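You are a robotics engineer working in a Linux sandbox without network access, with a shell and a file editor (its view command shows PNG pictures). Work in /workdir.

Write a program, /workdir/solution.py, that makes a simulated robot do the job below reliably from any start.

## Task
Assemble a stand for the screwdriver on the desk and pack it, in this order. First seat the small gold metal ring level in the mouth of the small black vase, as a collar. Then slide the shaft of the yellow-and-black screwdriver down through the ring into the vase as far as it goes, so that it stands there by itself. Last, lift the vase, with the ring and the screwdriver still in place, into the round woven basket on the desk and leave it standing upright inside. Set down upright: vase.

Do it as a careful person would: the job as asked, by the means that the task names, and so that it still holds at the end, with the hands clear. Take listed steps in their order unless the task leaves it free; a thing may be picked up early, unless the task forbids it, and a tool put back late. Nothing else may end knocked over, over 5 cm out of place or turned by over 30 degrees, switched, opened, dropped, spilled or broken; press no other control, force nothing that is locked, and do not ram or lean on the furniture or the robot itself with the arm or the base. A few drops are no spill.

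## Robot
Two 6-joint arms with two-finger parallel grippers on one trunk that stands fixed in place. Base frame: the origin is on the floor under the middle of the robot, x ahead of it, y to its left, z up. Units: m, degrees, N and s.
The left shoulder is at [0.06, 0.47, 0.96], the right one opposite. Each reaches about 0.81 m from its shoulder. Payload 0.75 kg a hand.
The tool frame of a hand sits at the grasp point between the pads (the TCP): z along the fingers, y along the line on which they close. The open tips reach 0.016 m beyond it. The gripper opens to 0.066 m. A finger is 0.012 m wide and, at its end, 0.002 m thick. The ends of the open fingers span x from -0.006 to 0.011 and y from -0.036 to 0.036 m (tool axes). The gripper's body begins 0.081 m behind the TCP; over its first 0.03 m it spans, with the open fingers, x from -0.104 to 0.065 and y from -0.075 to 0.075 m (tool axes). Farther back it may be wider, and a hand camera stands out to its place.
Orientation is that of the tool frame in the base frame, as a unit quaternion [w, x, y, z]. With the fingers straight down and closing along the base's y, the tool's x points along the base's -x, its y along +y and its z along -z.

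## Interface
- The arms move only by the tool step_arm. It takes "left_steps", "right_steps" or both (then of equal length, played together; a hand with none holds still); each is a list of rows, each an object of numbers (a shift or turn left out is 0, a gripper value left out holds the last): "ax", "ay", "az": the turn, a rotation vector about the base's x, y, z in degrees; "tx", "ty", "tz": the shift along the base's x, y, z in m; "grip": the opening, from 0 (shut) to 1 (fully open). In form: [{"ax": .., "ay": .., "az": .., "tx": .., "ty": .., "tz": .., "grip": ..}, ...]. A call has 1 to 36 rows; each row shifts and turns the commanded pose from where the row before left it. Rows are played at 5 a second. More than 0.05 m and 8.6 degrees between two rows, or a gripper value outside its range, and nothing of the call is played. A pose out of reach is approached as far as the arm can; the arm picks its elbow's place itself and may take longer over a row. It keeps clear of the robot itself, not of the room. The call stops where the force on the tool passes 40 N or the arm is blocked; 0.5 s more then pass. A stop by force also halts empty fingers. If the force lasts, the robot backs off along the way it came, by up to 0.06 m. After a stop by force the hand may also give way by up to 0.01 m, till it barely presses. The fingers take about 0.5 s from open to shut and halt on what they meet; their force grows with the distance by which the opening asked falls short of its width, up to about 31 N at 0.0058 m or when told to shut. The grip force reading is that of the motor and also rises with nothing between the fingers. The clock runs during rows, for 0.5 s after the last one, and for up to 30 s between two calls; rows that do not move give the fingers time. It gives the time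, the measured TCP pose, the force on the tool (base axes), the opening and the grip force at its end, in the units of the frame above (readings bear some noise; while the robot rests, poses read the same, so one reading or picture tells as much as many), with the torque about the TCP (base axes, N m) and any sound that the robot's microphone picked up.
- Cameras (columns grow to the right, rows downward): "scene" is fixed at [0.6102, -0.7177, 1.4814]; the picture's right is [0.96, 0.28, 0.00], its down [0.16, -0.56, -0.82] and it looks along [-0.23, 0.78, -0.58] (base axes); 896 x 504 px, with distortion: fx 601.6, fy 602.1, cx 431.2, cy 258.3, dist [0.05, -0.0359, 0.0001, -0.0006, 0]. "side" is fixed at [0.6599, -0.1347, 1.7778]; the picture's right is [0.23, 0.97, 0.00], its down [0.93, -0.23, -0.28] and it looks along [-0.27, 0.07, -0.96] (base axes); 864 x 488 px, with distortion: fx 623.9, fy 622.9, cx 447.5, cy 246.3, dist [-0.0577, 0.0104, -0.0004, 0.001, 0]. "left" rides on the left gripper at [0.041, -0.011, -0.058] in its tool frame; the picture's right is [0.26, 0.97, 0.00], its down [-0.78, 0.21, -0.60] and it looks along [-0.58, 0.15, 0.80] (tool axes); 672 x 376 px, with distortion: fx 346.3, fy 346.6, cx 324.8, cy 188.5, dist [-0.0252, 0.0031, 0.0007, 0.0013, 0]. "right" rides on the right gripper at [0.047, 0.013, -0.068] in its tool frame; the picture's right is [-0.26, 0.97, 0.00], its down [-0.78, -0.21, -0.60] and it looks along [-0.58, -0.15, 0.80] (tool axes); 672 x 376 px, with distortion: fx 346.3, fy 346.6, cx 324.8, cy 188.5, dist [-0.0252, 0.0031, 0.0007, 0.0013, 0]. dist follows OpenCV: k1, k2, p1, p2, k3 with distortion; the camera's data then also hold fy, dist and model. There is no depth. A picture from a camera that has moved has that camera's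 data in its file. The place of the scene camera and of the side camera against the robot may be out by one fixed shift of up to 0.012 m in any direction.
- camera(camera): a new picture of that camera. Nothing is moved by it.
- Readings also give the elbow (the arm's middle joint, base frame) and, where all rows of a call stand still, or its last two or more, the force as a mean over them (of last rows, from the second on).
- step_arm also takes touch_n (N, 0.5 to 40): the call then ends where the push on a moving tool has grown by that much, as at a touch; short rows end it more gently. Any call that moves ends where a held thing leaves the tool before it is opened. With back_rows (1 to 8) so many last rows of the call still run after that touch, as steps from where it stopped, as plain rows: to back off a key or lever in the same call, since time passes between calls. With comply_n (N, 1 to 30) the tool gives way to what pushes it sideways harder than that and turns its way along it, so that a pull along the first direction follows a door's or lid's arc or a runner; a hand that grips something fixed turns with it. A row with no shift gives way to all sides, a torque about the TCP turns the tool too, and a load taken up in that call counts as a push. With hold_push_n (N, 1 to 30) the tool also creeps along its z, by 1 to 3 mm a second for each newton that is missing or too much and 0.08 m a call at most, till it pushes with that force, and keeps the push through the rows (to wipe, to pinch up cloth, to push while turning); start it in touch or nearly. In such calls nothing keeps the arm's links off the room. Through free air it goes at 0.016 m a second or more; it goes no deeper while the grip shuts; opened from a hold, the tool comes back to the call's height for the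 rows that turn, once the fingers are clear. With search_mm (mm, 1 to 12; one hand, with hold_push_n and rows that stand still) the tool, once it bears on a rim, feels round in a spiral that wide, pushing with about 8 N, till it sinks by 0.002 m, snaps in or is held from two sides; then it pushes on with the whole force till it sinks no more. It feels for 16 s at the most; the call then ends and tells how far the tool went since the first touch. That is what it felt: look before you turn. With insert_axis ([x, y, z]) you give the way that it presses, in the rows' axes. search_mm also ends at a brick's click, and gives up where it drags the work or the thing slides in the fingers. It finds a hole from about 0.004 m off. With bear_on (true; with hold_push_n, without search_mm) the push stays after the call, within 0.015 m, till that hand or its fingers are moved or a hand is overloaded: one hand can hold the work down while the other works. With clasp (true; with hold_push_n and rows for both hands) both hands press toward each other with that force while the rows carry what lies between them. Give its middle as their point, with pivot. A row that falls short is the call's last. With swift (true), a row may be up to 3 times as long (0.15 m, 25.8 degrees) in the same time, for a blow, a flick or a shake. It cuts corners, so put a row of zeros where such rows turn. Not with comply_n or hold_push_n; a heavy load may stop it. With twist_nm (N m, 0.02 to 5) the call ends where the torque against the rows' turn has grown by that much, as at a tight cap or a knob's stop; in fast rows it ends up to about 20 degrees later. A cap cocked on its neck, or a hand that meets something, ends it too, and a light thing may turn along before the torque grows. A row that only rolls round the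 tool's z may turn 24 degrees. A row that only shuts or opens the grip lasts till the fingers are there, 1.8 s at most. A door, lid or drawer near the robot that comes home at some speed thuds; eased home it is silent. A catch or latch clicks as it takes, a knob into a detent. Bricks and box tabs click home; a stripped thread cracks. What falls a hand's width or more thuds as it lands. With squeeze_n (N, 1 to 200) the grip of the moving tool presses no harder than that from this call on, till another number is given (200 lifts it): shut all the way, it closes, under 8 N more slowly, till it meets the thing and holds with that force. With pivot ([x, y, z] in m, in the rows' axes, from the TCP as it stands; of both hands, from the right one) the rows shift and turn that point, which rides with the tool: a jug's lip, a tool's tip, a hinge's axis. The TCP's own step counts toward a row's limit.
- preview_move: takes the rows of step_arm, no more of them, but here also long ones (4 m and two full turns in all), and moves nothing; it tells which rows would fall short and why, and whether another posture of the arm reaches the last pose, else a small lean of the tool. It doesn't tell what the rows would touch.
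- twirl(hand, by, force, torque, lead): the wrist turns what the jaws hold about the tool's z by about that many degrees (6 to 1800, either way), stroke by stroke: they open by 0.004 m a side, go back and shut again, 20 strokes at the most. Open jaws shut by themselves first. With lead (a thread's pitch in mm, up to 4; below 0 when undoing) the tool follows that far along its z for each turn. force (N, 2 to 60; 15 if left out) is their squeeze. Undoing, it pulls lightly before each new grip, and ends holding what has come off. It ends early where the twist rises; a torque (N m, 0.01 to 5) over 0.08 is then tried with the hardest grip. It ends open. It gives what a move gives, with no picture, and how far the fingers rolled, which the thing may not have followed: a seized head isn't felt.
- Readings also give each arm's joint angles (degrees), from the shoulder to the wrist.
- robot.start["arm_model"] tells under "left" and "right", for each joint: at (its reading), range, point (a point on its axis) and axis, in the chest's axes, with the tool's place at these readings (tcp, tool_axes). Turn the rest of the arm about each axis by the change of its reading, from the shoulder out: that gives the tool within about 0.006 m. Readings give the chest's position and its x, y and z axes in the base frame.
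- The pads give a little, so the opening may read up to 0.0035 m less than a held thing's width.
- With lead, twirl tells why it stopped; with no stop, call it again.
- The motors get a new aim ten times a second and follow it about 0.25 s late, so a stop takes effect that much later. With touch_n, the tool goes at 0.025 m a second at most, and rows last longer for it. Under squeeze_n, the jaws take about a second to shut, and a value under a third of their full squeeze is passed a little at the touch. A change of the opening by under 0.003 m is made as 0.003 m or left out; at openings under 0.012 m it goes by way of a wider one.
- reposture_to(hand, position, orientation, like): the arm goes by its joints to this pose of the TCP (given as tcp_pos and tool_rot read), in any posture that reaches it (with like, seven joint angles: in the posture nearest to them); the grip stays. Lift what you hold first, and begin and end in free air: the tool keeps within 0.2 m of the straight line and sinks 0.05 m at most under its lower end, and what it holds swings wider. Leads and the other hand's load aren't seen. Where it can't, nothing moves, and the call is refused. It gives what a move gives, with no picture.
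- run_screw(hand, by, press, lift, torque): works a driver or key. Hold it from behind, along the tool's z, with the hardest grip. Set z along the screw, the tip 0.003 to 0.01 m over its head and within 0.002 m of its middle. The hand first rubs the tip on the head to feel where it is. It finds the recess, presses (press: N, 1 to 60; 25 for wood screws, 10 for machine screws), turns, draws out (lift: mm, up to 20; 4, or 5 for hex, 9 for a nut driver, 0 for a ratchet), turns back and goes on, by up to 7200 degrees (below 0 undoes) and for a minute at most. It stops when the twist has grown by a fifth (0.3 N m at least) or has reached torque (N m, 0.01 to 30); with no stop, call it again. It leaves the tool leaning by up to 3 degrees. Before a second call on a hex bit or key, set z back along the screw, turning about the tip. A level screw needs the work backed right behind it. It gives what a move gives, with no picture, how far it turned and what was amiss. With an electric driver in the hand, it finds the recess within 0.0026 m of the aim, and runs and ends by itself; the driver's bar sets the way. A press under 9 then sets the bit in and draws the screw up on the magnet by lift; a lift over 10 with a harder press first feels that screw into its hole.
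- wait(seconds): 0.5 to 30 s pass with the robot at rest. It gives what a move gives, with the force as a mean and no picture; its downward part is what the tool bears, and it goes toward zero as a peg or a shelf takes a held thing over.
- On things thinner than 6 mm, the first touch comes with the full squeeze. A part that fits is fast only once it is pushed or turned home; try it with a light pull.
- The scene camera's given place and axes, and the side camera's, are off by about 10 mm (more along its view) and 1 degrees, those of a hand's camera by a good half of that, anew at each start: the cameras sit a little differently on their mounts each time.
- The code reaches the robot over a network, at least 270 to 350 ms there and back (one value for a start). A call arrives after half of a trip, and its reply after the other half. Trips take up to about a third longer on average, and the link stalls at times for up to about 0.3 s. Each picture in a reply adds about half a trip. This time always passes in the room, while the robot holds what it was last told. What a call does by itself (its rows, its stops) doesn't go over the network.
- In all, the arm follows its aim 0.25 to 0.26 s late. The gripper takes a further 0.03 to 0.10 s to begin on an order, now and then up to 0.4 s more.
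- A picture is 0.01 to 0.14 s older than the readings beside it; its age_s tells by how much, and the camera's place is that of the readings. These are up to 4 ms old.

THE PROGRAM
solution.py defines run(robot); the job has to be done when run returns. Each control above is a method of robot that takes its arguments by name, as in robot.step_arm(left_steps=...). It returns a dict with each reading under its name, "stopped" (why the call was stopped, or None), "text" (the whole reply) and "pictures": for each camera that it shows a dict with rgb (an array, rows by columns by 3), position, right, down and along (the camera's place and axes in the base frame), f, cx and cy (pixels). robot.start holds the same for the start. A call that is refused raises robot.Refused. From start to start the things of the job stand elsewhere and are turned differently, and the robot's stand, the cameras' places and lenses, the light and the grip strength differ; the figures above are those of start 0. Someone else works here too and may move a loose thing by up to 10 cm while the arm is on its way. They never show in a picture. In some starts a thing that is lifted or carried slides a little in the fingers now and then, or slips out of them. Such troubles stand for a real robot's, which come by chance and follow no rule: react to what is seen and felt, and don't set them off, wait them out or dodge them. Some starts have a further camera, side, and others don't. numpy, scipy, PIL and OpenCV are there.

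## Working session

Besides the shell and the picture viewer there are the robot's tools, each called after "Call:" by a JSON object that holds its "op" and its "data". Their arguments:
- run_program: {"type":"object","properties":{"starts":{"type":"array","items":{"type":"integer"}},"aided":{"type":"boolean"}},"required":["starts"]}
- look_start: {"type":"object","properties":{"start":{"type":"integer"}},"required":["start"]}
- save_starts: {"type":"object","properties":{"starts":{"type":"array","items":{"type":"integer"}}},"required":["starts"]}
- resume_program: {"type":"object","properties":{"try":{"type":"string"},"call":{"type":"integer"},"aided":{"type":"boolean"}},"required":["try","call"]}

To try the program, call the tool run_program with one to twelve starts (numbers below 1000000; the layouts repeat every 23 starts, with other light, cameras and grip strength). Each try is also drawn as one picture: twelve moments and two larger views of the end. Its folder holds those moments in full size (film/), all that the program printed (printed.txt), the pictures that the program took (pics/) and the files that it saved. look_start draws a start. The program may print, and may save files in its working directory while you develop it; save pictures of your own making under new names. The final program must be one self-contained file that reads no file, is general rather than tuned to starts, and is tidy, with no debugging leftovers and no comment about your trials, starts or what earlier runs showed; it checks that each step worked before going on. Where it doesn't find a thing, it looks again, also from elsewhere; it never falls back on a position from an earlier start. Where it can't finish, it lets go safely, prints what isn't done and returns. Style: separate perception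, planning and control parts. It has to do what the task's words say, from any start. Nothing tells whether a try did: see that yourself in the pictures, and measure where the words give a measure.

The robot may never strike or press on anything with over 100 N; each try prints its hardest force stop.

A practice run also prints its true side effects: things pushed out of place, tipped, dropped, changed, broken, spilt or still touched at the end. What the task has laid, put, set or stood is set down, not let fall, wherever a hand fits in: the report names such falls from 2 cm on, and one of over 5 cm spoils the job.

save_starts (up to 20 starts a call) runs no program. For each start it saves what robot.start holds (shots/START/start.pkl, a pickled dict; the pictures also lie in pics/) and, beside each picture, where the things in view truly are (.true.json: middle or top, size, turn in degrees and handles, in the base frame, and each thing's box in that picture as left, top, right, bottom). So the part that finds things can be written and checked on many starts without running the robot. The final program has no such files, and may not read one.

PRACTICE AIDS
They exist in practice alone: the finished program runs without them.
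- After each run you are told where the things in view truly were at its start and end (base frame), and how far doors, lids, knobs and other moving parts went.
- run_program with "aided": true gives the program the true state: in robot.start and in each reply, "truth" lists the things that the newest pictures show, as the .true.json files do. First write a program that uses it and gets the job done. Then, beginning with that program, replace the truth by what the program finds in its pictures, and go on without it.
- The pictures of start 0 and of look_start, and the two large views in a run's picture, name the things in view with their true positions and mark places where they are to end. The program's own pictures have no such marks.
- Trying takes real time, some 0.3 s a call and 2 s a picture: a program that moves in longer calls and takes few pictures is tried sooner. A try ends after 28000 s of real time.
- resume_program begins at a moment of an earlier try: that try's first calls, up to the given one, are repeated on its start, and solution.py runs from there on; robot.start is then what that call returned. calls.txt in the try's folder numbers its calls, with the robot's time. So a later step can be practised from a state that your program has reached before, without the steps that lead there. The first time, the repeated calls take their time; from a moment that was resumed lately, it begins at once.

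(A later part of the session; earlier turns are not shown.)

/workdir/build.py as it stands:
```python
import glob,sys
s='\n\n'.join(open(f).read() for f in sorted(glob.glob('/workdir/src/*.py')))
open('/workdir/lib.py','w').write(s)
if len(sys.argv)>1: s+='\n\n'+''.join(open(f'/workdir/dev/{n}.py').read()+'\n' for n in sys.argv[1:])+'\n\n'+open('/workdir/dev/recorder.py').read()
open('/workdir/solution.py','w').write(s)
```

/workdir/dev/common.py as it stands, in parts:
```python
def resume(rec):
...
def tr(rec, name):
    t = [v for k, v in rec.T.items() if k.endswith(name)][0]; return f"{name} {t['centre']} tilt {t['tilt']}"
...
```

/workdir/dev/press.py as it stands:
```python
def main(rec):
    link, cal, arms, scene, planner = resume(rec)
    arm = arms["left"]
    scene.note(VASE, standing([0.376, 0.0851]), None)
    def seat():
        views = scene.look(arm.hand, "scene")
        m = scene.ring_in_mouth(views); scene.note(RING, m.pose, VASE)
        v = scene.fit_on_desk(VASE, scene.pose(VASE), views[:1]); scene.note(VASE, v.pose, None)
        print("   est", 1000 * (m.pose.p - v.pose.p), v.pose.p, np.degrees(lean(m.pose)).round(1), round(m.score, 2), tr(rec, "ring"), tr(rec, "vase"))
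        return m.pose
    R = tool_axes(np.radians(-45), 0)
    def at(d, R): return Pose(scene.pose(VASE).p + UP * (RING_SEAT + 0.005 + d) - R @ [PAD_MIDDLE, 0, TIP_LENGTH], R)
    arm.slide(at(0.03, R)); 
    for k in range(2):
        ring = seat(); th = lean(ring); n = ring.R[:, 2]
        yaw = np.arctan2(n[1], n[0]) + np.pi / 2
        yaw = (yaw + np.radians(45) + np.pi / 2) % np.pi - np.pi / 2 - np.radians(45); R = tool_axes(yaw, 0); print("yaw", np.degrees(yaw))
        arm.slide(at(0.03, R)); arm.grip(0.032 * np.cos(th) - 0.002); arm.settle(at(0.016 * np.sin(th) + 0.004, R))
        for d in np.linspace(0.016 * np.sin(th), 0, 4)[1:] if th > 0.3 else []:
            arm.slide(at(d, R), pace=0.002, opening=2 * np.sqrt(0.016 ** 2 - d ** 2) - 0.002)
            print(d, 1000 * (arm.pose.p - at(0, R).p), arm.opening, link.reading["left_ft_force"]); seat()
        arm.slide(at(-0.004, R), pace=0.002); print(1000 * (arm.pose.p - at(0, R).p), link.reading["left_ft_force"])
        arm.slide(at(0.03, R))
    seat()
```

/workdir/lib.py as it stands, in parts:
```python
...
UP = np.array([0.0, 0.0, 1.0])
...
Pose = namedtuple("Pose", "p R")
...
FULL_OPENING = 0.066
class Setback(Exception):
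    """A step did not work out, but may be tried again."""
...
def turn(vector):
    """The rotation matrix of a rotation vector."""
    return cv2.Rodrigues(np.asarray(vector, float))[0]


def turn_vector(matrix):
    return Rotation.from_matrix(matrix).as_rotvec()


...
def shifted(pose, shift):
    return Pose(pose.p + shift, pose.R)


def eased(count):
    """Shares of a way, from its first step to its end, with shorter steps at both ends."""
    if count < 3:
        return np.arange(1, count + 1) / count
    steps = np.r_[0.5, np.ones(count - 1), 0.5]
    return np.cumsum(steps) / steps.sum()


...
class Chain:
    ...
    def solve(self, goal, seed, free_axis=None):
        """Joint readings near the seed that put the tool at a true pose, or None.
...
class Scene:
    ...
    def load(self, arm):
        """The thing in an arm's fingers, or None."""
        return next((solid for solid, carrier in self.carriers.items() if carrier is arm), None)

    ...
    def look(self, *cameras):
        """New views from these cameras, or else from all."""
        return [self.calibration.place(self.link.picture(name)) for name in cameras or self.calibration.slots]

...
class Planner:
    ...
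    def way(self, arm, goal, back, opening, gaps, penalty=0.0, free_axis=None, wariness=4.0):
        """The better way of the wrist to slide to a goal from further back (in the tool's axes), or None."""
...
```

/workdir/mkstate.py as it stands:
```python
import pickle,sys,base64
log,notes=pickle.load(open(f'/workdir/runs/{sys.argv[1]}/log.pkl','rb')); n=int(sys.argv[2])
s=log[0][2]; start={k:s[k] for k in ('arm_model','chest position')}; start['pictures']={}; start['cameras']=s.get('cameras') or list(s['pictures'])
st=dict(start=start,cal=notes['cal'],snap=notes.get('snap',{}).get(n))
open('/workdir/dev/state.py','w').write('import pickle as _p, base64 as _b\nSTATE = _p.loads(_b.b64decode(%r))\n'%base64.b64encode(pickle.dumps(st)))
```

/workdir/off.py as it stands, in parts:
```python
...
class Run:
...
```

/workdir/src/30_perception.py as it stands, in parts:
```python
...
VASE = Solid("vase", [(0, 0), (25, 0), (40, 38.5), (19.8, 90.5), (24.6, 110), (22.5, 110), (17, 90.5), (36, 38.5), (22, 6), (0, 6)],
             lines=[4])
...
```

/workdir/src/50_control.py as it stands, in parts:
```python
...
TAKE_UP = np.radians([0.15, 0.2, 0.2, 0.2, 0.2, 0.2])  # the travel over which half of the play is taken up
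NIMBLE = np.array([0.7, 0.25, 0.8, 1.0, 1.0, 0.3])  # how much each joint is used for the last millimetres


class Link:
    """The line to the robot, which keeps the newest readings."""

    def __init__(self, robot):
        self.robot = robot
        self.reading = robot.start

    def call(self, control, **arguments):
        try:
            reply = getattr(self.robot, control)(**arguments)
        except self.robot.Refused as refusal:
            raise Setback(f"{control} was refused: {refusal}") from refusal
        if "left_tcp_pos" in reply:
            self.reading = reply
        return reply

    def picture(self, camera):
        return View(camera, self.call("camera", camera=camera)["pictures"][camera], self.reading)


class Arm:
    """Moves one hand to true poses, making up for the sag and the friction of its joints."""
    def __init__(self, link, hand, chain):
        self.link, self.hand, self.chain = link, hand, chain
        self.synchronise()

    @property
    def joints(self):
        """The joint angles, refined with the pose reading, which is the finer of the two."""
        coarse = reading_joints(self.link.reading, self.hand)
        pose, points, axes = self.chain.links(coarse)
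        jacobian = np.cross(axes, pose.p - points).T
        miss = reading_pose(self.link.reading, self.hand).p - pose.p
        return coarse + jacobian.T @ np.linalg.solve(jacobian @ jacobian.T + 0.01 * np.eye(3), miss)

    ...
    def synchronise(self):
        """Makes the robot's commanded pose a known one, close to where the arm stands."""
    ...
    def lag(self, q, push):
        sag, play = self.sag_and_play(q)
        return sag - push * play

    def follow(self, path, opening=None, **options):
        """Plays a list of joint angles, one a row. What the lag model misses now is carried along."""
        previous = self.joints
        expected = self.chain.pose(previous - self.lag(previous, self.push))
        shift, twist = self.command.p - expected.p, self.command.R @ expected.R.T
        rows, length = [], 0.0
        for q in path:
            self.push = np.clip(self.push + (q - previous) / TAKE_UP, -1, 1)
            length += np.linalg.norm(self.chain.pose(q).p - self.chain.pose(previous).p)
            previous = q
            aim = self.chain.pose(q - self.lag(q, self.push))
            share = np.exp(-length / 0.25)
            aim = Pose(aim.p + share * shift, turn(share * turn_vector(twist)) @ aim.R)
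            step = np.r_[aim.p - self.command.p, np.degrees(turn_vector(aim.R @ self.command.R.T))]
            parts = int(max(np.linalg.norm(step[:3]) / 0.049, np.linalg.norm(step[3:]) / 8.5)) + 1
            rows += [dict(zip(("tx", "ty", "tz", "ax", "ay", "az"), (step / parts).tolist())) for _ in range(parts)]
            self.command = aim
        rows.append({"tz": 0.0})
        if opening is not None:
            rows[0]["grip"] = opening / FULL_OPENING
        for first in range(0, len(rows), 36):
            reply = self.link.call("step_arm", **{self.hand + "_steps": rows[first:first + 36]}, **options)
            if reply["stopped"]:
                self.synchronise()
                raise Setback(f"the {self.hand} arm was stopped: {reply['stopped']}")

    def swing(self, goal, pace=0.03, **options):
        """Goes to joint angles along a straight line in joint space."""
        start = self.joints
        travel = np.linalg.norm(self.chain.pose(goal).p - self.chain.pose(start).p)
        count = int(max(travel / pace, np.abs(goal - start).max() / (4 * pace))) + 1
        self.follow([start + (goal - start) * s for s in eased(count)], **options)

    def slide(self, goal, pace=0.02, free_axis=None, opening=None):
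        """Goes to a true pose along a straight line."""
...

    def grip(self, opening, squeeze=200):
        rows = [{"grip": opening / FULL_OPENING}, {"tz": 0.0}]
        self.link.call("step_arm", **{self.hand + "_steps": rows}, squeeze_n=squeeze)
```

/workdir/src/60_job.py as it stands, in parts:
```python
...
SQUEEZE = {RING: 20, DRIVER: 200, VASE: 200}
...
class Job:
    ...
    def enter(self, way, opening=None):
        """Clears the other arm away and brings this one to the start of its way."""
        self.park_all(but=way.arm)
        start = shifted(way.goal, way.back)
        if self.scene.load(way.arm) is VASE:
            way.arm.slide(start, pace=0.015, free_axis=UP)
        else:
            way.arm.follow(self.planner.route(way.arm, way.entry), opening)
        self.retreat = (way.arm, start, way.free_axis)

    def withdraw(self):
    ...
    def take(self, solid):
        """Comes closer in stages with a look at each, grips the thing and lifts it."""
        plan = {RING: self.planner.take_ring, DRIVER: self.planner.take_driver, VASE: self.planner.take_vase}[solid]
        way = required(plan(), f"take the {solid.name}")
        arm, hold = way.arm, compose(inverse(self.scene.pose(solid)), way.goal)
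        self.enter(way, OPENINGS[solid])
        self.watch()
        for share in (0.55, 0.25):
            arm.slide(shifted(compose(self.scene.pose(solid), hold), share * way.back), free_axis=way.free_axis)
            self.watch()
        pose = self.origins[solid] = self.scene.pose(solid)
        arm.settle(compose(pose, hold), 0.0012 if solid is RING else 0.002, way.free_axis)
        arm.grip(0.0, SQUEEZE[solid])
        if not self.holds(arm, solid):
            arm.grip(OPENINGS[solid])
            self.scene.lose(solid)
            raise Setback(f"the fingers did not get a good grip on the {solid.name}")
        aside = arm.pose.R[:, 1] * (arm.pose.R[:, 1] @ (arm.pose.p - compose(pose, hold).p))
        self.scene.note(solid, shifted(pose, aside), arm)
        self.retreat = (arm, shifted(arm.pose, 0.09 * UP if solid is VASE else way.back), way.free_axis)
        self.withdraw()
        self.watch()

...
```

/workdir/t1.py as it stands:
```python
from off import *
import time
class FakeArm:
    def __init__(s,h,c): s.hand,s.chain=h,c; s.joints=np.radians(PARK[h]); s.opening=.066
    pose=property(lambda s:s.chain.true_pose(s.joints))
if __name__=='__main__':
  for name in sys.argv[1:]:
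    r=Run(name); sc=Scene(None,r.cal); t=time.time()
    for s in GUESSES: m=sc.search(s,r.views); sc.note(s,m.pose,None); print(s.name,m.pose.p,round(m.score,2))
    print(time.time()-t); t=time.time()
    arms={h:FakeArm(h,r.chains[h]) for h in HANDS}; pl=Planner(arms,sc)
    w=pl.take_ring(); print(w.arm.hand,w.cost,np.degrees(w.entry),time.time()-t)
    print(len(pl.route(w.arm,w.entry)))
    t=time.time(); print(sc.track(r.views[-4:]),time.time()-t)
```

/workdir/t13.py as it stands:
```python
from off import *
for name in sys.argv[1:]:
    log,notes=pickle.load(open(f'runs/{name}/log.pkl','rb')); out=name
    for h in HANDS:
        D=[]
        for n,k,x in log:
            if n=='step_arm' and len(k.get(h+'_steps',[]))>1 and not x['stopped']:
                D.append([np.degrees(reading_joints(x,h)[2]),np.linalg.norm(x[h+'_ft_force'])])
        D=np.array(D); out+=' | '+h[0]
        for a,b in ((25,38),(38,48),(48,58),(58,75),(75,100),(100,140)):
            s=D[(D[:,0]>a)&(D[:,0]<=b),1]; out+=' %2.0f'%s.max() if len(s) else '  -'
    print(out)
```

```bash
cd /workdir && python3 - <<'E'
from off import *
r=Run('019_start1')
print(r.log[184][2]['text'])
print(r.log[184][1])
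print(r.log[186][2]['stopped'])
E
cat runs/021_start1/printed.txt | tail -12
```

```text
time_s: 265.6
left_tcp_pos: [0.1732, 0.2548, 1.1192]
left_tool_rot: [0.085, 0.451, 0.886, -0.061]
left_ft_force: [-0.3, -1.5, 2.9]
left_torque: [0.24, 0.13, 0.04]
left_gripper_width: 0.0656
left_grasp_force: 0.1
left_joint angles: [62.2, -28.6, 0.0, 106.6, 0.1, 90.2, 8.1]
left_elbow: [0.017, 0.551, 1.252]
right_tcp_pos: [0.3753, 0.1751, 0.9164]
right_tool_rot: [0.395, -0.444, 0.768, 0.241]
right_ft_force: [3.4, 10.1, 1.1]
right_torque: [-0.4, 0.23, -0.06]
right_gripper_width: 0.0431
right_grasp_force: 32.1
right_joint angles: [64.7, 49.0, 0.0, 56.7, -8.2, 19.4, 10.9]
right_elbow: [0.173, -0.23, 1.1119]
right joints allow a turn about the tool's z of: [160.0, -180.0]
chest position: [-0.0001, 0.0002, 0.9599]
chest axes: [[1.0, 0.0, 0.0], [0.0, 1.0, 0.0], [0.0, 0.0, 1.0]]
stops so far: 1, the hardest at 40 N
stopped in row 7 (right hand): the force on the tool passed its limit at 40 N (the readings are from after the stop); the commanded pose is now the measured one
{'right_steps': [{'tx': -0.00039658875252485126, 'ty': 0.0015656638531674483, 'tz': 0.044945191193934475, 'ax': 2.577967919968239, 'ay': -1.1748513830303906, 'az': -0.06480205558444567}, {'tx': -0.0014591405457011208, 'ty': -0.0005207366556810311, 'tz': 0.01792018221178493, 'ax': 0.024711430469581762, 'ay': 0.09501891332576574, 'az': -0.2743902044369147}, {'tx': -0.0008986846526427006, 'ty': -0.0007957899366931864, 'tz': 0.017917601038386466, 'ax': 0.022457746232687835, 'ay': 0.0917128816593769, 'az': -0.33566781635737064}, {'tx': -0.0008998225823595996, 'ty': -0.0007969368899209406, 'tz': 0.017916273341328726, 'ax': 0.019653309481708216, 'ay': 0.08807083136571095, 'az': -0.34692004782997476}, {'tx': -0.0009010383662957366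, 'ty': -0.0007987100955196003, 'tz': 0.017916375344965596, 'ax': 0.01669535714672862, 'ay': 0.08384452393054129, 'az': -0.357710166073401}, {'tx': -0.00045080276705922184, 'ty': -0.0003995891463585144, 'tz': 0.008959032728839356, 'ax': 0.007170948830380931, 'ay': 0.040138318145272134, 'az': -0.18285713273500107}, {'tz': 0.0}]}
stopped in row 3 (right hand): the force on the tool passed its limit at 40 N (the readings are from after the stop); the commanded pose is now the measured one
empty out 32 7.5s [38. 43.] 32.0 
empty in 16 4.2s [26. 66.] 26.0 
empty out 32 7.5s [38. 42.] 33.0 
empty in 8 2.6s [25. 67.] 26.0 
empty out 32 7.5s [39. 41.] 32.0 
empty in 4 1.9s [25. 66.] 27.0 
empty out 32 7.4s [39. 41.] 32.0 
empty in {'touch_n': 40} 8 4.1s [26. 66.] 27.0 
empty out 32 7.5s [38. 42.] 32.0 
empty in {'comply_n': 30} 8 2.6s [26. 66.] 26.0 
empty out 32 7.4s [38. 43.] 29.0 
empty in {'swift': True} 8 2.6s [26. 65.] 27.0 
```

```bash
cd /workdir
python3 - <<'E'
import re
p='/workdir/src/50_control.py'; s=open(p).read()
s=s.replace('''NIMBLE = np.array([0.7, 0.25, 0.8, 1.0, 1.0, 0.3])  # how much each joint is used for the last millimetres
''','''NIMBLE = np.array([0.7, 0.25, 0.8, 1.0, 1.0, 0.3])  # how much each joint is used for the last millimetres
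# With the elbow nearly straight, friction reads as a force close to the one that stops a call. There the
# shoulder and the elbow turn no more than this in a row when something is held.
CAREFUL_ROW = np.radians([0.5, 1.0])
STRETCHED, BENT = np.radians([65, 100])
''')
a=s.index('    def follow(self'); b=s.index('    def swing(self')
s=s[:a]+'''    def largest_turns(self, q):
        """How far the shoulder and the elbow may turn in one row."""
        loaded = self.link.reading[self.hand + "_grasp_force"] > 8
        return CAREFUL_ROW * np.interp(q[2], [STRETCHED, BENT], [1, 10]) * (1 if loaded else 4)

    def rows(self, path, haste):
        """The rows that lead through a list of joint angles. What the lag model misses now is carried along."""
        q = self.joints
        aim = q - self.lag(q, self.push)
        expected = self.chain.pose(aim)
        shift, twist = self.command.p - expected.p, self.command.R @ expected.R.T
        rows, length = [], 0.0
        for goal in path:
            self.push = np.clip(self.push + (goal - q) / TAKE_UP, -1, 1)
            length += np.linalg.norm(self.chain.pose(goal).p - self.chain.pose(q).p)
            q, last_aim, aim = goal, aim, goal - self.lag(goal, self.push)
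            share, pose = np.exp(-length / 0.25), self.chain.pose(aim)
            command = Pose(pose.p + share * shift, turn(share * turn_vector(twist)) @ pose.R)
            step = np.r_[command.p - self.command.p, np.degrees(turn_vector(command.R @ self.command.R.T))]
            parts = 1 + int(max(np.linalg.norm(step[:3]) / 0.049, np.linalg.norm(step[3:]) / 8.5,
                                *np.abs(aim - last_aim)[1:3] / (haste * self.largest_turns(q))))
            rows += [dict(zip(("tx", "ty", "tz", "ax", "ay", "az"), (step / parts).tolist())) for _ in range(parts)]
            self.command = command
        return rows + [{"tz": 0.0}]

    def play(self, rows):
        """Plays rows in as many calls as it takes. Returns why they were stopped, or None."""
        for first in range(0, len(rows), 36):
            stopped = self.link.call("step_arm", **{self.hand + "_steps": rows[first:first + 36]})["stopped"]
            if stopped:
                self.synchronise()
                return stopped
        return None

    def follow(self, path, opening=None):
        """Goes through a list of joint angles. After a stop that friction may explain it goes on more slowly."""
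        for haste in (1.0, 0.5, 0.25):
            rows = self.rows(path, haste)
            if opening is not None:
                rows[0]["grip"] = opening / FULL_OPENING
            stopped = self.play(rows)
            if not stopped:
                return
            if self.joints[2] > (STRETCHED + BENT) / 2:
                break
            path = path[np.argmin(np.linalg.norm(np.array(path) - self.joints, axis=1)):]
        raise Setback(f"the {self.hand} arm was {stopped}")

'''+s[b:]
s=s.replace("def swing(self, goal, pace=0.03, **options):","def swing(self, goal, pace=0.03):").replace("for s in eased(count)], **options)","for s in eased(count)])")
open(p,'w').write(s)

p='/workdir/src/60_job.py'; s=open(p).read()
s=s.replace('''        start = shifted(way.goal, way.back)
        if self.scene.load(way.arm) is VASE:
            way.arm.slide(start, pace=0.015, free_axis=UP)
''','''        start = shifted(way.goal, way.back)
        if self.scene.load(way.arm) is VASE:
            rise = start.p[2] - way.arm.pose.p[2]
            if rise > 0.015:
                way.arm.slide(shifted(way.arm.pose, rise * UP), pace=0.01, free_axis=UP)
            way.arm.slide(start, pace=0.015, free_axis=UP)
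''')
open(p,'w').write(s)
E
cat > dev/lift.py <<'E'
def main(rec):
    job = resume(rec); arm = job.arms["right"]; home = arm.pose
    def n_stops(): return sum(1 for n, k, x in rec.log if x.get("stopped"))
    def go(tag, pose, pace):
        t0 = job.link.reading["time_s"]
        arm.slide(pose, pace, UP); x = job.link.reading
        print(tag, "%.1fs" % (x["time_s"] - t0), arm.pose.p.round(3), np.degrees(arm.joints).round()[1:3], np.round(x["right_ft_force"]), n_stops())
    for i in range(3):
        go("lift", shifted(home, .09 * UP), .02)
        go("out", shifted(home, [.01, .018, .09]), .02)
        go("in", shifted(home, [0, -.12, .09]), .015)
        go("back", shifted(home, .09 * UP), .015)
        arm.slide(shifted(home, [-.002, -.005, 0.012]), 0.005, UP); arm.slide(home, 0.003, UP)
E
python3 mkstate.py 019_start1 183; python3 build.py state common lift; cat src/30_perception.py | sed -n 1,140p
```

```text
# ======================================================================================
# Perception: the outlines of the four things, and where they fit the pictures
# ======================================================================================

Outline = namedtuple("Outline", "points across lengths yellow")
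Match = namedtuple("Match", "pose score seen")  # seen: how many whole outlines the views show together
Portrait = namedtuple("Portrait", "pose view")


class Solid:
    """A body of revolution about its own z.

    The profile lists (radius, height) in mm, counterclockwise round the material. Its stretches
    that are named in yellow have that colour, and its corners named in lines show as edges.
    """

    def __init__(self, name, profile, yellow=(), lines=(), step=0.004, sectors=40):
        self.name = name
        self.corners = np.array(profile, float) / 1000
        counts = (np.linalg.norm(np.diff(self.corners, axis=0), axis=1) / step).astype(int) + 1
        stretch = np.repeat(np.arange(len(counts)), counts)
        shares = np.concatenate([np.arange(n) / n for n in counts])
        self.starts = self.corners[stretch] + shares[:, None] * np.diff(self.corners, axis=0)[stretch]
        self.runs = np.diff(np.vstack([self.starts, self.corners[-1]]), axis=0)
        self.normals = unit(self.runs[:, ::-1] * [1, -1])
        self.yellow = np.isin(stretch, yellow)
        self.lines = np.isin(stretch, lines) & (shares == 0)
        self.azimuths = np.linspace(0, 2 * np.pi, sectors, endpoint=False)
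        self.radius, self.height = self.corners.max(0)
        self.base = self.corners[:, 1].min()
        self.centre = UP * (self.base + self.height) / 2
        self.size = np.hypot(2 * self.radius, self.height - self.base)
        self.material = np.zeros((500, 200), np.uint8)  # [height, radius] in half millimetres
        cv2.fillPoly(self.material, [np.rint((self.corners - [0, self.base]) * 2000 + [0, 1]).astype(np.int32)], 1)

    def distance(self, pose, points):
        """How far each of the points lies from the body's surface."""
        local = (points - pose.p) @ pose.R
        flat = np.column_stack([np.hypot(local[:, 0], local[:, 1]), local[:, 2]])[:, None] - self.corners[:-1]
        sides = np.diff(self.corners, axis=0)
        shares = np.clip(np.sum(flat * sides, axis=2) / np.sum(sides ** 2, axis=1), 0, 1)
        return np.linalg.norm(flat - shares[..., None] * sides, axis=2).min(1)

    def spheres(self, pose):
        """Centres and radii of spheres along the axis, each as wide as the body is near it."""
        heights = np.linspace(self.base, self.height, int((self.height - self.base) / 0.012) + 2)
        near = np.abs(self.starts[:, 1] - heights[:, None]) < 0.008
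        return pose.p + heights[:, None] * pose.R[:, 2], np.max(near * self.starts[:, 0], axis=1)

    def hides(self, pose, points, camera, margin=0.0):
        """Which of the points the body hides from a camera at that place."""
        points, camera = (points - pose.p) @ pose.R, (camera - pose.p) @ pose.R
        rays = unit(camera - points)
        nearest = np.sum((self.centre - points) * rays, axis=1, keepdims=True)
        along = nearest + np.arange(-self.size / 2, self.size / 2, 0.0015)
        spots = points[:, None] + along[..., None] * rays[:, None]
        rows = np.clip((spots[..., 2] - self.base) * 2000 + 1.5, 0, 499).astype(int)
        columns = np.clip(np.hypot(spots[..., 0], spots[..., 1]) * 2000 + 0.5, 0, 199).astype(int)
        return np.any((self.material[rows, columns] > 0) & (along > margin), axis=1)

    def outline(self, pose, camera):
        """Points on the edges that a camera sees, each with the direction across its edge."""
        def spun(flat, azimuth):
            return np.stack([flat[:, 0] * np.cos(azimuth), flat[:, 0] * np.sin(azimuth), flat[:, 1]], -1)

        eye = (camera - pose.p) @ pose.R
        bearing, distance = np.arctan2(eye[1], eye[0]), np.hypot(eye[0], eye[1])
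        middles = self.starts + self.runs / 2
        level = np.sum(self.normals * (middles - [0, eye[2]]), axis=1)
        slope = self.normals[:, 0] * distance

        flanks = np.tile(np.flatnonzero(np.abs(level) < np.abs(slope)), 2)
        sides = bearing + np.arccos(level[flanks] / slope[flanks]) * np.repeat([-1, 1], len(flanks) // 2)
        facing = slope[:, None] * np.cos(self.azimuths - bearing) > level[:, None]
        before, yellow_before = np.roll(facing, 1, axis=0), np.roll(self.yellow, 1)
        stripe = facing & before & (self.lines | (self.yellow != yellow_before))[:, None]
        node, sector = np.nonzero((stripe | (facing != before)) & (self.starts[:, :1] > 0))
        turned, stripe = self.azimuths[sector], stripe[node, sector]
        outward = unit(self.normals[node] + self.normals[node - 1])
        away = np.where(stripe[:, None], self.runs[node] * np.where(self.yellow[node], -1, 1)[:, None], outward)
        shown = np.where(facing[node, sector], self.yellow[node], yellow_before[node])
        arcs = np.column_stack([self.starts[node, 0] * self.azimuths[1], np.zeros(len(node))])

        points = np.vstack([spun(middles[flanks], sides), spun(self.starts[node], turned)])
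        normals = np.vstack([spun(self.normals[flanks], sides), spun(outward, turned)])
        runs = np.vstack([spun(self.runs[flanks], sides), spun(arcs, turned + np.pi / 2)])
        away = np.vstack([normals[:len(flanks)], spun(away, turned)])
        yellow = np.r_[self.yellow[flanks], np.where(stripe, self.yellow[node] != yellow_before[node], shown)]
        across = np.cross(runs, unit(eye - points))
        across *= np.sign(np.sum(across * away, axis=1, keepdims=True))
        free = ~self.hides(pose, pose.p + (points + 0.0007 * normals) @ pose.R.T, camera, 0.002)
        return Outline(pose.p + points[free] @ pose.R.T, unit(across[free]) @ pose.R.T,
                       np.linalg.norm(across[free], axis=1), yellow[free])


RING = Solid("ring", [(15.5 + 4 * np.cos(a), 4 * np.sin(a)) for a in np.linspace(0, 2 * np.pi, 13)],
             yellow=range(12), sectors=30)
VASE = Solid("vase", [(0, 0), (25, 0), (40, 38.5), (19.8, 90.5), (24.6, 110), (22.5, 110), (17, 90.5), (36, 38.5), (22, 6), (0, 6)],
             lines=[4])
DRIVER = Solid("screwdriver", [(0, 0), (1, 0), (2.7, 9), (2.7, 95.5), (7, 95.5), (11.7, 99), (13.7, 105), (12.8, 126), (16, 145),
                (16.3, 179), (17.2, 189), (14.5, 197), (7, 201.5), (0, 202.5)],
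               yellow=[3, 4, 5, 6, 9, 10, 11, 12], sectors=24)
BASKET = Solid("basket", [(0, 0), (55, 0), (63, 22), (67.5, 45), (72.5, 65), (72.5, 70), (67, 70), (67, 64), (63, 45), (58, 24),
                (49, 5), (0, 5)], lines=[6, 10], step=0.008, sectors=64)


def edge_strengths(view, outline, offsets):
    """For each outline point and each offset across it, how much of an edge the picture shows (0 to 1)."""
    spacing = offsets[1] - offsets[0]
    rays = unit(outline.points - view.p)
    along = np.cross(outline.across, rays) * outline.lengths[:, None]
    spots = outline.points[:, None] + offsets[:, None] * outline.across[:, None]
    colours = np.mean([sample(view.colours, view.project(spots + k * along[:, None])) for k in (-0.33, 0, 0.33)], 0)
    blur = max(0.0004, 0.8 * view.pixel_size(outline.points[0]), 0.7 * spacing) / spacing
    slopes = 3 * blur * ndimage.gaussian_filter1d(colours, blur, axis=1, order=1)
    plain = np.linalg.norm(slopes[..., :3], axis=-1) / 0.35
    strength = np.where(outline.yellow[:, None], np.maximum(-slopes[..., 3], 0) / 0.2, plain) ** 2
    return strength / (1 + strength) * view.sees(spots)


def fit_outline(solid, pose, views, freedom, pivot=None, others=()):
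    """Moves a body till its outline lies on the edges in the views.

    Each row of freedom is a motion that may be needed, at its likely size: a turn about the
    pivot (a point in the body's own frame) and a shift. Others are (solid, pose) that may hide it.
    """
    freedom = np.array(freedom, float)
    pivot = solid.centre if pivot is None else pivot
    start, chance = pose, np.random.default_rng(0)
    amounts, score, seen = np.zeros(len(freedom)), 0.0, 0.0
    reach = np.linalg.norm(freedom * ([solid.size / 3] * 3 + [1] * 3), axis=1).max()
    for scope in (1.0, 0.4, 0.15, 0.0):
        span = max(3 * scope * reach, 0.005)
        offsets = np.linspace(-span, span, 41)
        strengths, levers, weights, seen = [], [], [], 0.0
        for view in views:
            whole = solid.outline(pose, view.p)
            shown = view.sees(whole.points)
            for other, place in others:
                shown &= ~other.hides(place, whole.points, view.p)
```

Call:
{"op": "resume_program", "data": {"try": "019_start1", "call": 183, "aided": true}}

```text
start 1: the program ran to its end; ended at 290 s after 10 calls; force stops 3, the hardest at 40 N; side effects: clay vase is still touched; picture: runs/024_start1/film.png
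truly, at the start (base frame, m): throwing ring middle [0.4, 0.06, 0.805], turned 0.0 degrees; clay vase middle [0.37, 0.18, 0.855], turned 0.0 degrees; cross screwdriver middle [0.53, -0.02, 0.815], turned 0.0 degrees; coiled basket middle [0.364, -0.137, 0.835], turned -92.0 degrees; display turntable switch middle [0.486, 0.16, 0.846], turned to -0.0 degrees (shut 0.0, open 36.0); clay hen middle [0.38, 0.34, 0.848], turned -90.0 degrees; voice fader middle [0.402, -0.27, 0.85], slid to 0.0 (shut 0.0, open 0.064); keys fader middle [0.402, -0.326, 0.85], slid to 0.0 (shut 0.0, open 0.064); display turntable plate middle [0.61, 0.23, 0.841], turned to 0.0 degrees (shut 0.0, open 360.0); display turntable middle [0.59, 0.23, 0.817], turned -90.0 degrees; voice bass knob middle [0.51, -0.27, 0.85], turned to 130.0 degrees (shut 0.0, open 260.0); voice treble knob middle [0.562, -0.27, 0.85], turned to 130.0 degrees (shut 0.0, open 260.0); tape fader middle [0.402, -0.382, 0.85], slid to 0.0 (shut 0.0, open 0.064); keys bass knob middle [0.51, -0.326, 0.85], turned to 130.0 degrees (shut 0.0, open 260.0)
truly, at the end (base frame, m): throwing ring middle [0.378, 0.192, 0.98], turned 22.0 degrees; clay vase middle [0.377, 0.19, 0.925], turned -3.0 degrees; cross screwdriver middle [0.376, 0.19, 0.981], turned -93.0 degrees; coiled basket middle [0.364, -0.137, 0.835], turned -92.0 degrees; display turntable switch middle [0.486, 0.16, 0.846], turned to -0.0 degrees (shut 0.0, open 36.0); clay hen middle [0.38, 0.34, 0.848], turned -90.0 degrees; display turntable middle [0.59, 0.23, 0.817], turned -90.0 degrees; display turntable plate middle [0.61, 0.23, 0.841], turned to 0.0 degrees (shut 0.0, open 360.0)
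truly, parts that move: display turntable switch turns from 0 (shut) to 36 (open) degrees: -0 at the start, -0 to -0 on the way, -0 at the end; voice fader slides from 0 (shut) to 64 (open) mm: 0 at the start, 0 to 0 on the way, 0 at the end; keys fader slides from 0 (shut) to 64 (open) mm: 0 at the start, 0 to 0 on the way, 0 at the end; display turntable plate turns from 0 (shut) to 360 (open) degrees: 0 at the start, 0 to 0 on the way, 0 at the end; voice bass knob turns from 0 (shut) to 260 (open) degrees: 130 at the start, 130 to 130 on the way, 130 at the end; voice treble knob turns from 0 (shut) to 260 (open) degrees: 130 at the start, 130 to 130 on the way, 130 at the end; tape fader slides from 0 (shut) to 64 (open) mm: 0 at the start, 0 to 0 on the way, 0 at the end; keys bass knob turns from 0 (shut) to 260 (open) degrees: 130 at the start, 130 to 130 on the way, 130 at the end
lift 4.6s [0.372 0.183 0.974] [45. 55.] [  1.   0. -13.] 0
out 4.7s [0.38  0.201 0.987] [51. 41.] [-14. -32.  -6.] 0
Traceback (most recent call last):
  File "solution.py", line 1702, in run
    try: main(rec)
         ~~~~^^^^^
  File "solution.py", line 1672, in main
    go("in", shifted(home, [0, -.12, .09]), .015)
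    ~~^^^^^^^^^^^^^^^^^^^^^^^^^^^^^^^^^^^^^^^^^^^
  File "solution.py", line 1667, in go
    arm.slide(pose, pace, UP); x = job.link.reading
    ~~~~~~~~~^^^^^^^^^^^^^^^^
  File "solution.py", line 1300, in slide
    self.follow(path, opening)
    ~~~~~~~~~~~^^^^^^^^^^^^^^^
  File "solution.py", line 1280, in follow
    raise Setback(f"the {self.hand} arm was {stopped}")
<run_path>.Setback: the right arm was stopped in row 25 (right hand): the force on the tool passed its limit at 40 N (the readings are from after the stop); the commanded pose is now the measured one
```

```bash
cd /workdir && cat t4.py | head -50; python3 t13.py 019_start0 019_start1 019_start6 018_start4 012_start18 012_start19 012_start20
```

```text
import os; os.environ['OMP_NUM_THREADS']=os.environ['OPENBLAS_NUM_THREADS']='1'
from t1 import *
L=np.load('layouts.npy'); s=pickle.load(open('shots/0/start.pkl','rb'))
arms={h:FakeArm(h,Chain(s,h)) for h in HANDS}
def d(w): return 'None' if not w else '%s %.1f %s'%(w.arm.hand[0],w.cost,np.degrees(w.entry).round().astype(int))
def fake_clutter(l):
    g=desk_grid(CELL); box=lambda c,h:np.all(np.abs(g[...,:2]-c)<h,axis=-1)
    taken=box(l[:2]+[.01,.165],[.03,.055])|box(l[:2]+[.22,.05],[.12,.1])|box([l[0]+.145,l[7]-.08-.15],[.14,.145])|box([.6,l[1]+.45],[.96-l[0]-.31,.18])
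    c=Clutter.__new__(Clutter); c.corner=g[0,0,:2]; c.gaps=CELL*(ndimage.distance_transform_edt(~taken)-ndimage.distance_transform_edt(taken)); return c
def build(l):
    sc=Scene(None,None); sc.clutter=fake_clutter(l)
    sc.note(VASE,standing(l[0:2]),None); sc.note(RING,standing(l[2:4],.8045),None); sc.note(DRIVER,lying_driver(l[4:6]+[.1,0],0),None); sc.note(BASKET,standing(l[6:8]),None)
    return sc
def plan(sc):
    pl=Planner(arms,sc); v=sc.pose(VASE).p; w=pl.take_ring(); out=f'{v[:2].round(2)}'
    out+=f' ring {w.arm.hand[0]} {w.cost:.1f} t{np.degrees(np.arcsin(-w.goal.R[2,0])):.0f}' if w else ' ring NONE'
    sc.note(RING,standing(v,.911),VASE); w=pl.press_ring([0,np.pi]); out+=f' press {w.arm.hand[0]} {w.cost:.1f}' if w else ' press NONE'
    w=pl.take_driver()
    if w:
        h=compose(inverse(sc.pose(DRIVER)),w.goal); p=pl.put_driver(w.arm,h)
        out+=f' | drv {w.cost-p.cost:.1f} t{np.degrees(np.arcsin(w.goal.R[0,2])):.0f} r{np.degrees(np.arcsin(w.goal.R[1,2])):.0f} a{h.p[2]:.3f} put {p.arm.hand[0]} {p.cost:.1f}'
    else: out+=' | drv NONE'
    sc.note(DRIVER,standing(v,.812),VASE)
    w=pl.take_vase()
    if w:
        h=compose(inverse(sc.pose(VASE)),w.goal); p=pl.put_vase(w.arm,h)
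        out+=f' | vase {w.arm.hand[0]} {w.cost-p.cost:.1f} p{np.degrees(np.arcsin(-w.goal.R[2,2])):.0f} put {p.cost:.1f}'
    else: out+=' | vase NONE'
    return out
def displaced(seed):
    rng=np.random.default_rng(seed); l=L[seed%23]; s=[VASE,RING,DRIVER,BASKET,VASE][seed%5]
    for k in range(300):
        sc=build(l); dv=rng.uniform(.05,.1)*heading(rng.uniform(0,6.28)); p=shifted(sc.pose(s),dv); c,r=s.spheres(p)
        if s is BASKET: c=c[-1:]; r=r[-1:]
        g=ndimage.map_coordinates(sc.clutter.gaps,(c[:,:2]-sc.clutter.corner).T/CELL,order=1,mode='nearest')
        ok=np.min(g-r)>.012 and np.min(c[:,0]-r*.7)>l[0]-.06
        for o,q in sc.bodies(s):
            c2,r2=o.spheres(q); ok&=np.min(np.linalg.norm(c[:,None,:2]-c2[:,:2],axis=2)-r[:,None]-r2)>.012
        if ok: sc.note(s,p,None); return f'{seed} {s.name[:4]} {dv[:2].round(2)} '+plan(sc)
    return f'{seed} none'
if __name__=='__main__':
    from multiprocessing import Pool
    if sys.argv[1]=='base':
        def f(i): return f'{i} '+plan(build(L[i]))
        print('\n'.join(Pool(2).map(f,range(23))))
    else: print('\n'.join(Pool(2).map(displaced,range(int(sys.argv[1]),int(sys.argv[2])),1)))
019_start0 | l  - 31 30 27 20 18 | r 34 33 29 27 22 17
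019_start1 | l  - 33 26 29 27 17 | r 32 35 27 25 22 18
019_start6 | l  - 26 30 25 20 16 | r 27 32 31 24 23 18
018_start4 | l  - 31 29 29 19 23 | r 20 33 26 25 22 18
012_start18 | l  - 29 23 25  - 17 | r 31 29 24 21 20 13
012_start19 | l  - 28 25 27  - 17 | r 31 29 26 22 22 12
012_start20 | l  - 28 22 25  - 15 | r 29 32 22 23 22 15
```

```bash
cd /workdir && python3 - <<'E'
s=open('t4.py').read()
s=s.replace("put {p.arm.hand[0]} {p.cost:.1f}'","put {p.arm.hand[0]} {p.cost:.1f} e{np.degrees(w.entry[2]):.0f},{np.degrees(p.entry[2]):.0f}'")
s=s.replace("put {p.cost:.1f}'","put {p.cost:.1f} e{np.degrees(w.arm.chain.solve(w.goal,w.entry,UP)[2]):.0f},{np.degrees(p.entry[2]):.0f}'")
open('t4.py','w').write(s)
E
python3 t4.py base
```

```text
0 [0.42 0.08] ring l 1.3 t20 press l 0.0 | drv 3.0 t28 r-12 a0.143 put r 0.2 e49,54 | vase r 1.0 p30 put 0.0 e84,119
1 [0.37 0.18] ring l 0.0 t-0 press l 0.0 | drv 0.2 t18 r0 a0.139 put r 0.3 e42,40 | vase r 1.0 p30 put 0.0 e61,130
2 [0.37 0.13] ring l 0.3 t10 press l 0.0 | drv 0.2 t18 r0 a0.139 put r 0.1 e51,55 | vase r 1.0 p30 put 0.0 e78,131
3 [0.37 0.13] ring l 0.3 t10 press l 0.0 | drv 0.7 t18 r0 a0.119 put r 0.3 e57,54 | vase r 1.0 p30 put 0.0 e78,128
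4 [0.32 0.18] ring l 0.0 t-0 press l 0.0 | drv 1.3 t18 r-7 a0.120 put l 0.2 e52,93 | vase r 1.0 p30 put 0.0 e69,128
5 [0.32 0.18] ring l 0.0 t-0 press l 0.0 | drv 1.1 t18 r-7 a0.140 put l 0.1 e57,99 | vase r 1.0 p30 put 0.0 e69,117
6 [0.37 0.13] ring l 0.3 t10 press l 0.0 | drv 1.7 t18 r-7 a0.120 put r 0.2 e40,57 | vase r 1.0 p30 put 0.0 e78,125
7 [0.37 0.18] ring l 0.0 t-0 press l 0.0 | drv 1.5 t18 r-7 a0.140 put l 0.1 e42,87 | vase r 1.0 p30 put 0.0 e61,119
8 [0.37 0.13] ring l 0.3 t10 press l 0.0 | drv 3.5 t28 r-12 a0.143 put r 0.2 e53,49 | vase r 1.0 p30 put 0.0 e78,118
9 [0.37 0.13] ring l 0.3 t10 press l 0.0 | drv 0.9 t18 r0 a0.163 put r 0.2 e59,56 | vase r 1.0 p30 put 0.0 e78,112
10 [0.37 0.13] ring l 0.3 t10 press l 0.0 | drv 3.0 t28 r-12 a0.143 put r 0.2 e53,49 | vase r 1.0 p30 put 0.0 e78,122
11 [0.37 0.13] ring l 0.3 t10 press l 0.0 | drv 0.5 t18 r-7 a0.140 put r 0.1 e48,53 | vase r 1.0 p30 put 0.0 e78,131
12 [0.42 0.13] ring l 0.3 t10 press l 0.0 | drv 1.9 t18 r0 a0.119 put r 0.3 e37,51 | vase r 1.0 p30 put 0.0 e69,119
13 [0.37 0.13] ring l 0.3 t10 press l 0.0 | drv 0.7 t18 r0 a0.163 put r 0.2 e59,56 | vase r 1.0 p30 put 0.0 e78,106
14 [0.37 0.18] ring l 0.0 t-0 press l 0.0 | drv 1.7 t28 r-6 a0.141 put l 0.1 e60,83 | vase r 1.0 p30 put 0.0 e61,115
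15 [0.37 0.13] ring l 0.3 t10 press l 0.0 | drv 0.0 t18 r0 a0.139 put r 0.1 e51,55 | vase r 1.0 p30 put 0.0 e78,135
16 [0.37 0.13] ring l 0.3 t10 press l 0.0 | drv 0.0 t18 r0 a0.139 put r 0.1 e51,55 | vase r 1.0 p30 put 0.0 e78,134
17 [0.32 0.18] ring l 0.0 t-0 press l 0.0 | drv 0.7 t18 r0 a0.119 put r 0.3 e52,52 | vase r 1.0 p30 put 0.0 e69,130
18 [0.42 0.18] ring l 0.3 t10 press l 0.0 | drv 1.1 t18 r7 a0.140 put r 0.7 e41,31 | vase r 1.0 p30 put 0.0 e49,122
19 [0.32 0.18] ring l 0.0 t-0 press l 0.0 | drv 0.0 t18 r0 a0.139 put r 0.2 e57,48 | vase r 1.0 p30 put 0.0 e69,134
20 [0.37 0.08] ring l 0.4 t10 press l 0.0 | drv 1.3 t18 r-7 a0.164 put r 0.1 e67,58 | vase r 1.0 p30 put 0.0 e92,121
21 [0.37 0.08] ring l 0.4 t10 press l 0.0 | drv 0.7 t18 r0 a0.163 put r 0.1 e73,61 | vase r 1.0 p30 put 0.0 e92,117
22 [0.32 0.18] ring l 0.0 t-0 press l 0.0 | drv 1.1 t18 r-7 a0.120 put l 0.2 e52,93 | vase r 1.0 p30 put 0.0 e69,128
```

```bash
cd /workdir && python3 - <<'E'
p='/workdir/src/50_control.py'; s=open(p).read()
a=s.index('# With the elbow nearly'); b=s.index('class Link')
s=s[:a]+'''# In a stretched arm, friction reads as nearly the force that stops a call, most of all while the shoulder lifts
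# and the elbow lowers, or the other way round. With a burden the two then take turns, and go in small steps.
STRETCHED, BENT = np.radians([58, 100])  # angles of the elbow
CAREFUL_ROW = np.radians([0.5, 1.0])  # the largest steps of the shoulder and the elbow
LONGEST_TURN = np.radians(4)


def taking_turns(start, path):
    """The same path, except that shoulder and elbow never work against each other. The one that lifts goes first."""
    steps = []
    for last, q in zip([start, *path], path):
        change = q - last
        if min(last[2], q[2]) > STRETCHED or change[1] * change[2] >= 0:
            steps.append(q)
            continue
        count = int(abs(change[2]) / LONGEST_TURN) + 1
        lowering = np.maximum(change, 0) * [0, 1, 1, 0, 0, 0] / count
        for end in np.linspace(last, q, count + 1)[1:]:
            steps += [end - lowering, end - lowering, end, end]
    return steps


'''+s[b:]
a=s.index('    def largest_turns'); b=s.index('    def play(self')
s=s[:a]+'''    def rows(self, path, haste):
        """The rows that lead through a list of joint angles. What the lag model misses now is carried along."""
        q = self.joints
        aim = q - self.lag(q, self.push)
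        expected = self.chain.pose(aim)
        shift, twist = self.command.p - expected.p, self.command.R @ expected.R.T
        rows, length = [], 0.0
        for goal in path:
            self.push = np.clip(self.push + (goal - q) / TAKE_UP, -1, 1) * (np.abs(goal - q) > 1e-9)
            length += np.linalg.norm(self.chain.pose(goal).p - self.chain.pose(q).p)
            q, last_aim, aim = goal, aim, goal - self.lag(goal, self.push)
            share, pose = np.exp(-length / 0.25), self.chain.pose(aim)
            command = Pose(pose.p + share * shift, turn(share * turn_vector(twist)) @ pose.R)
            step = np.r_[command.p - self.command.p, np.degrees(turn_vector(command.R @ self.command.R.T))]
            largest = haste * CAREFUL_ROW * np.interp(q[2], [STRETCHED + 0.1, BENT], [1, 10])
            parts = 1 + int(max(np.linalg.norm(step[:3]) / 0.049, np.linalg.norm(step[3:]) / 8.5,
                                *np.abs(aim - last_aim)[1:3] / largest))
            rows += [dict(zip(("tx", "ty", "tz", "ax", "ay", "az"), (step / parts).tolist())) for _ in range(parts)]
            self.command = command
        return rows + [{"tz": 0.0}]

'''+s[b:]
a=s.index('    def follow(self'); b=s.index('    def swing(self')
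s=s[:a]+'''    def follow(self, path, opening=None):
        """Goes through a list of joint angles. After a stop that friction may explain it goes on with more care."""
        for haste in (1, 0.5, 0.5) if self.burdened else (10, 1, 0.5):
            rows = self.rows(path if haste > 1 else taking_turns(self.joints, path), haste)
            if opening is not None:
                rows[0]["grip"] = opening / FULL_OPENING
            stopped = self.play(rows)
            if not stopped:
                return
            if self.joints[2] > (STRETCHED + BENT) / 2:
                break
            path = path[np.argmin(np.linalg.norm(np.array(path) - self.joints, axis=1)):]
        raise Setback(f"the {self.hand} arm was {stopped}")

'''+s[b:]
s=s.replace('''        self.link, self.hand, self.chain = link, hand, chain
        self.synchronise()''','''        self.link, self.hand, self.chain = link, hand, chain
        self.burdened = False
        self.synchronise()''')
s=s.replace('''    def grip(self, opening, squeeze=200):
''','''    def grip(self, opening, squeeze=200, burdened=False):
        self.burdened = burdened
''')
open(p,'w').write(s)
p='/workdir/src/60_job.py'; s=open(p).read()
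s=s.replace("arm.grip(0.0, SQUEEZE[solid])","arm.grip(0.0, SQUEEZE[solid], burdened=solid is VASE)")
open(p,'w').write(s)
s=open('/workdir/dev/lift.py').read().replace("home = arm.pose","home = arm.pose; arm.burdened = True").replace("range(3)","range(2)")
s=s.replace('''        go("back"''','''        print(tr(rec, "vase"), len(job.scene.look("scene")), tr(rec, "vase"), tr(rec, "ring"), tr(rec, "driver"))
        go("back"''').replace("[.01, .018, .09]","[.012, .024, .09]")
open('/workdir/dev/lift.py','w').write(s)
E
python3 build.py state common lift
```

```text
(no output)
```

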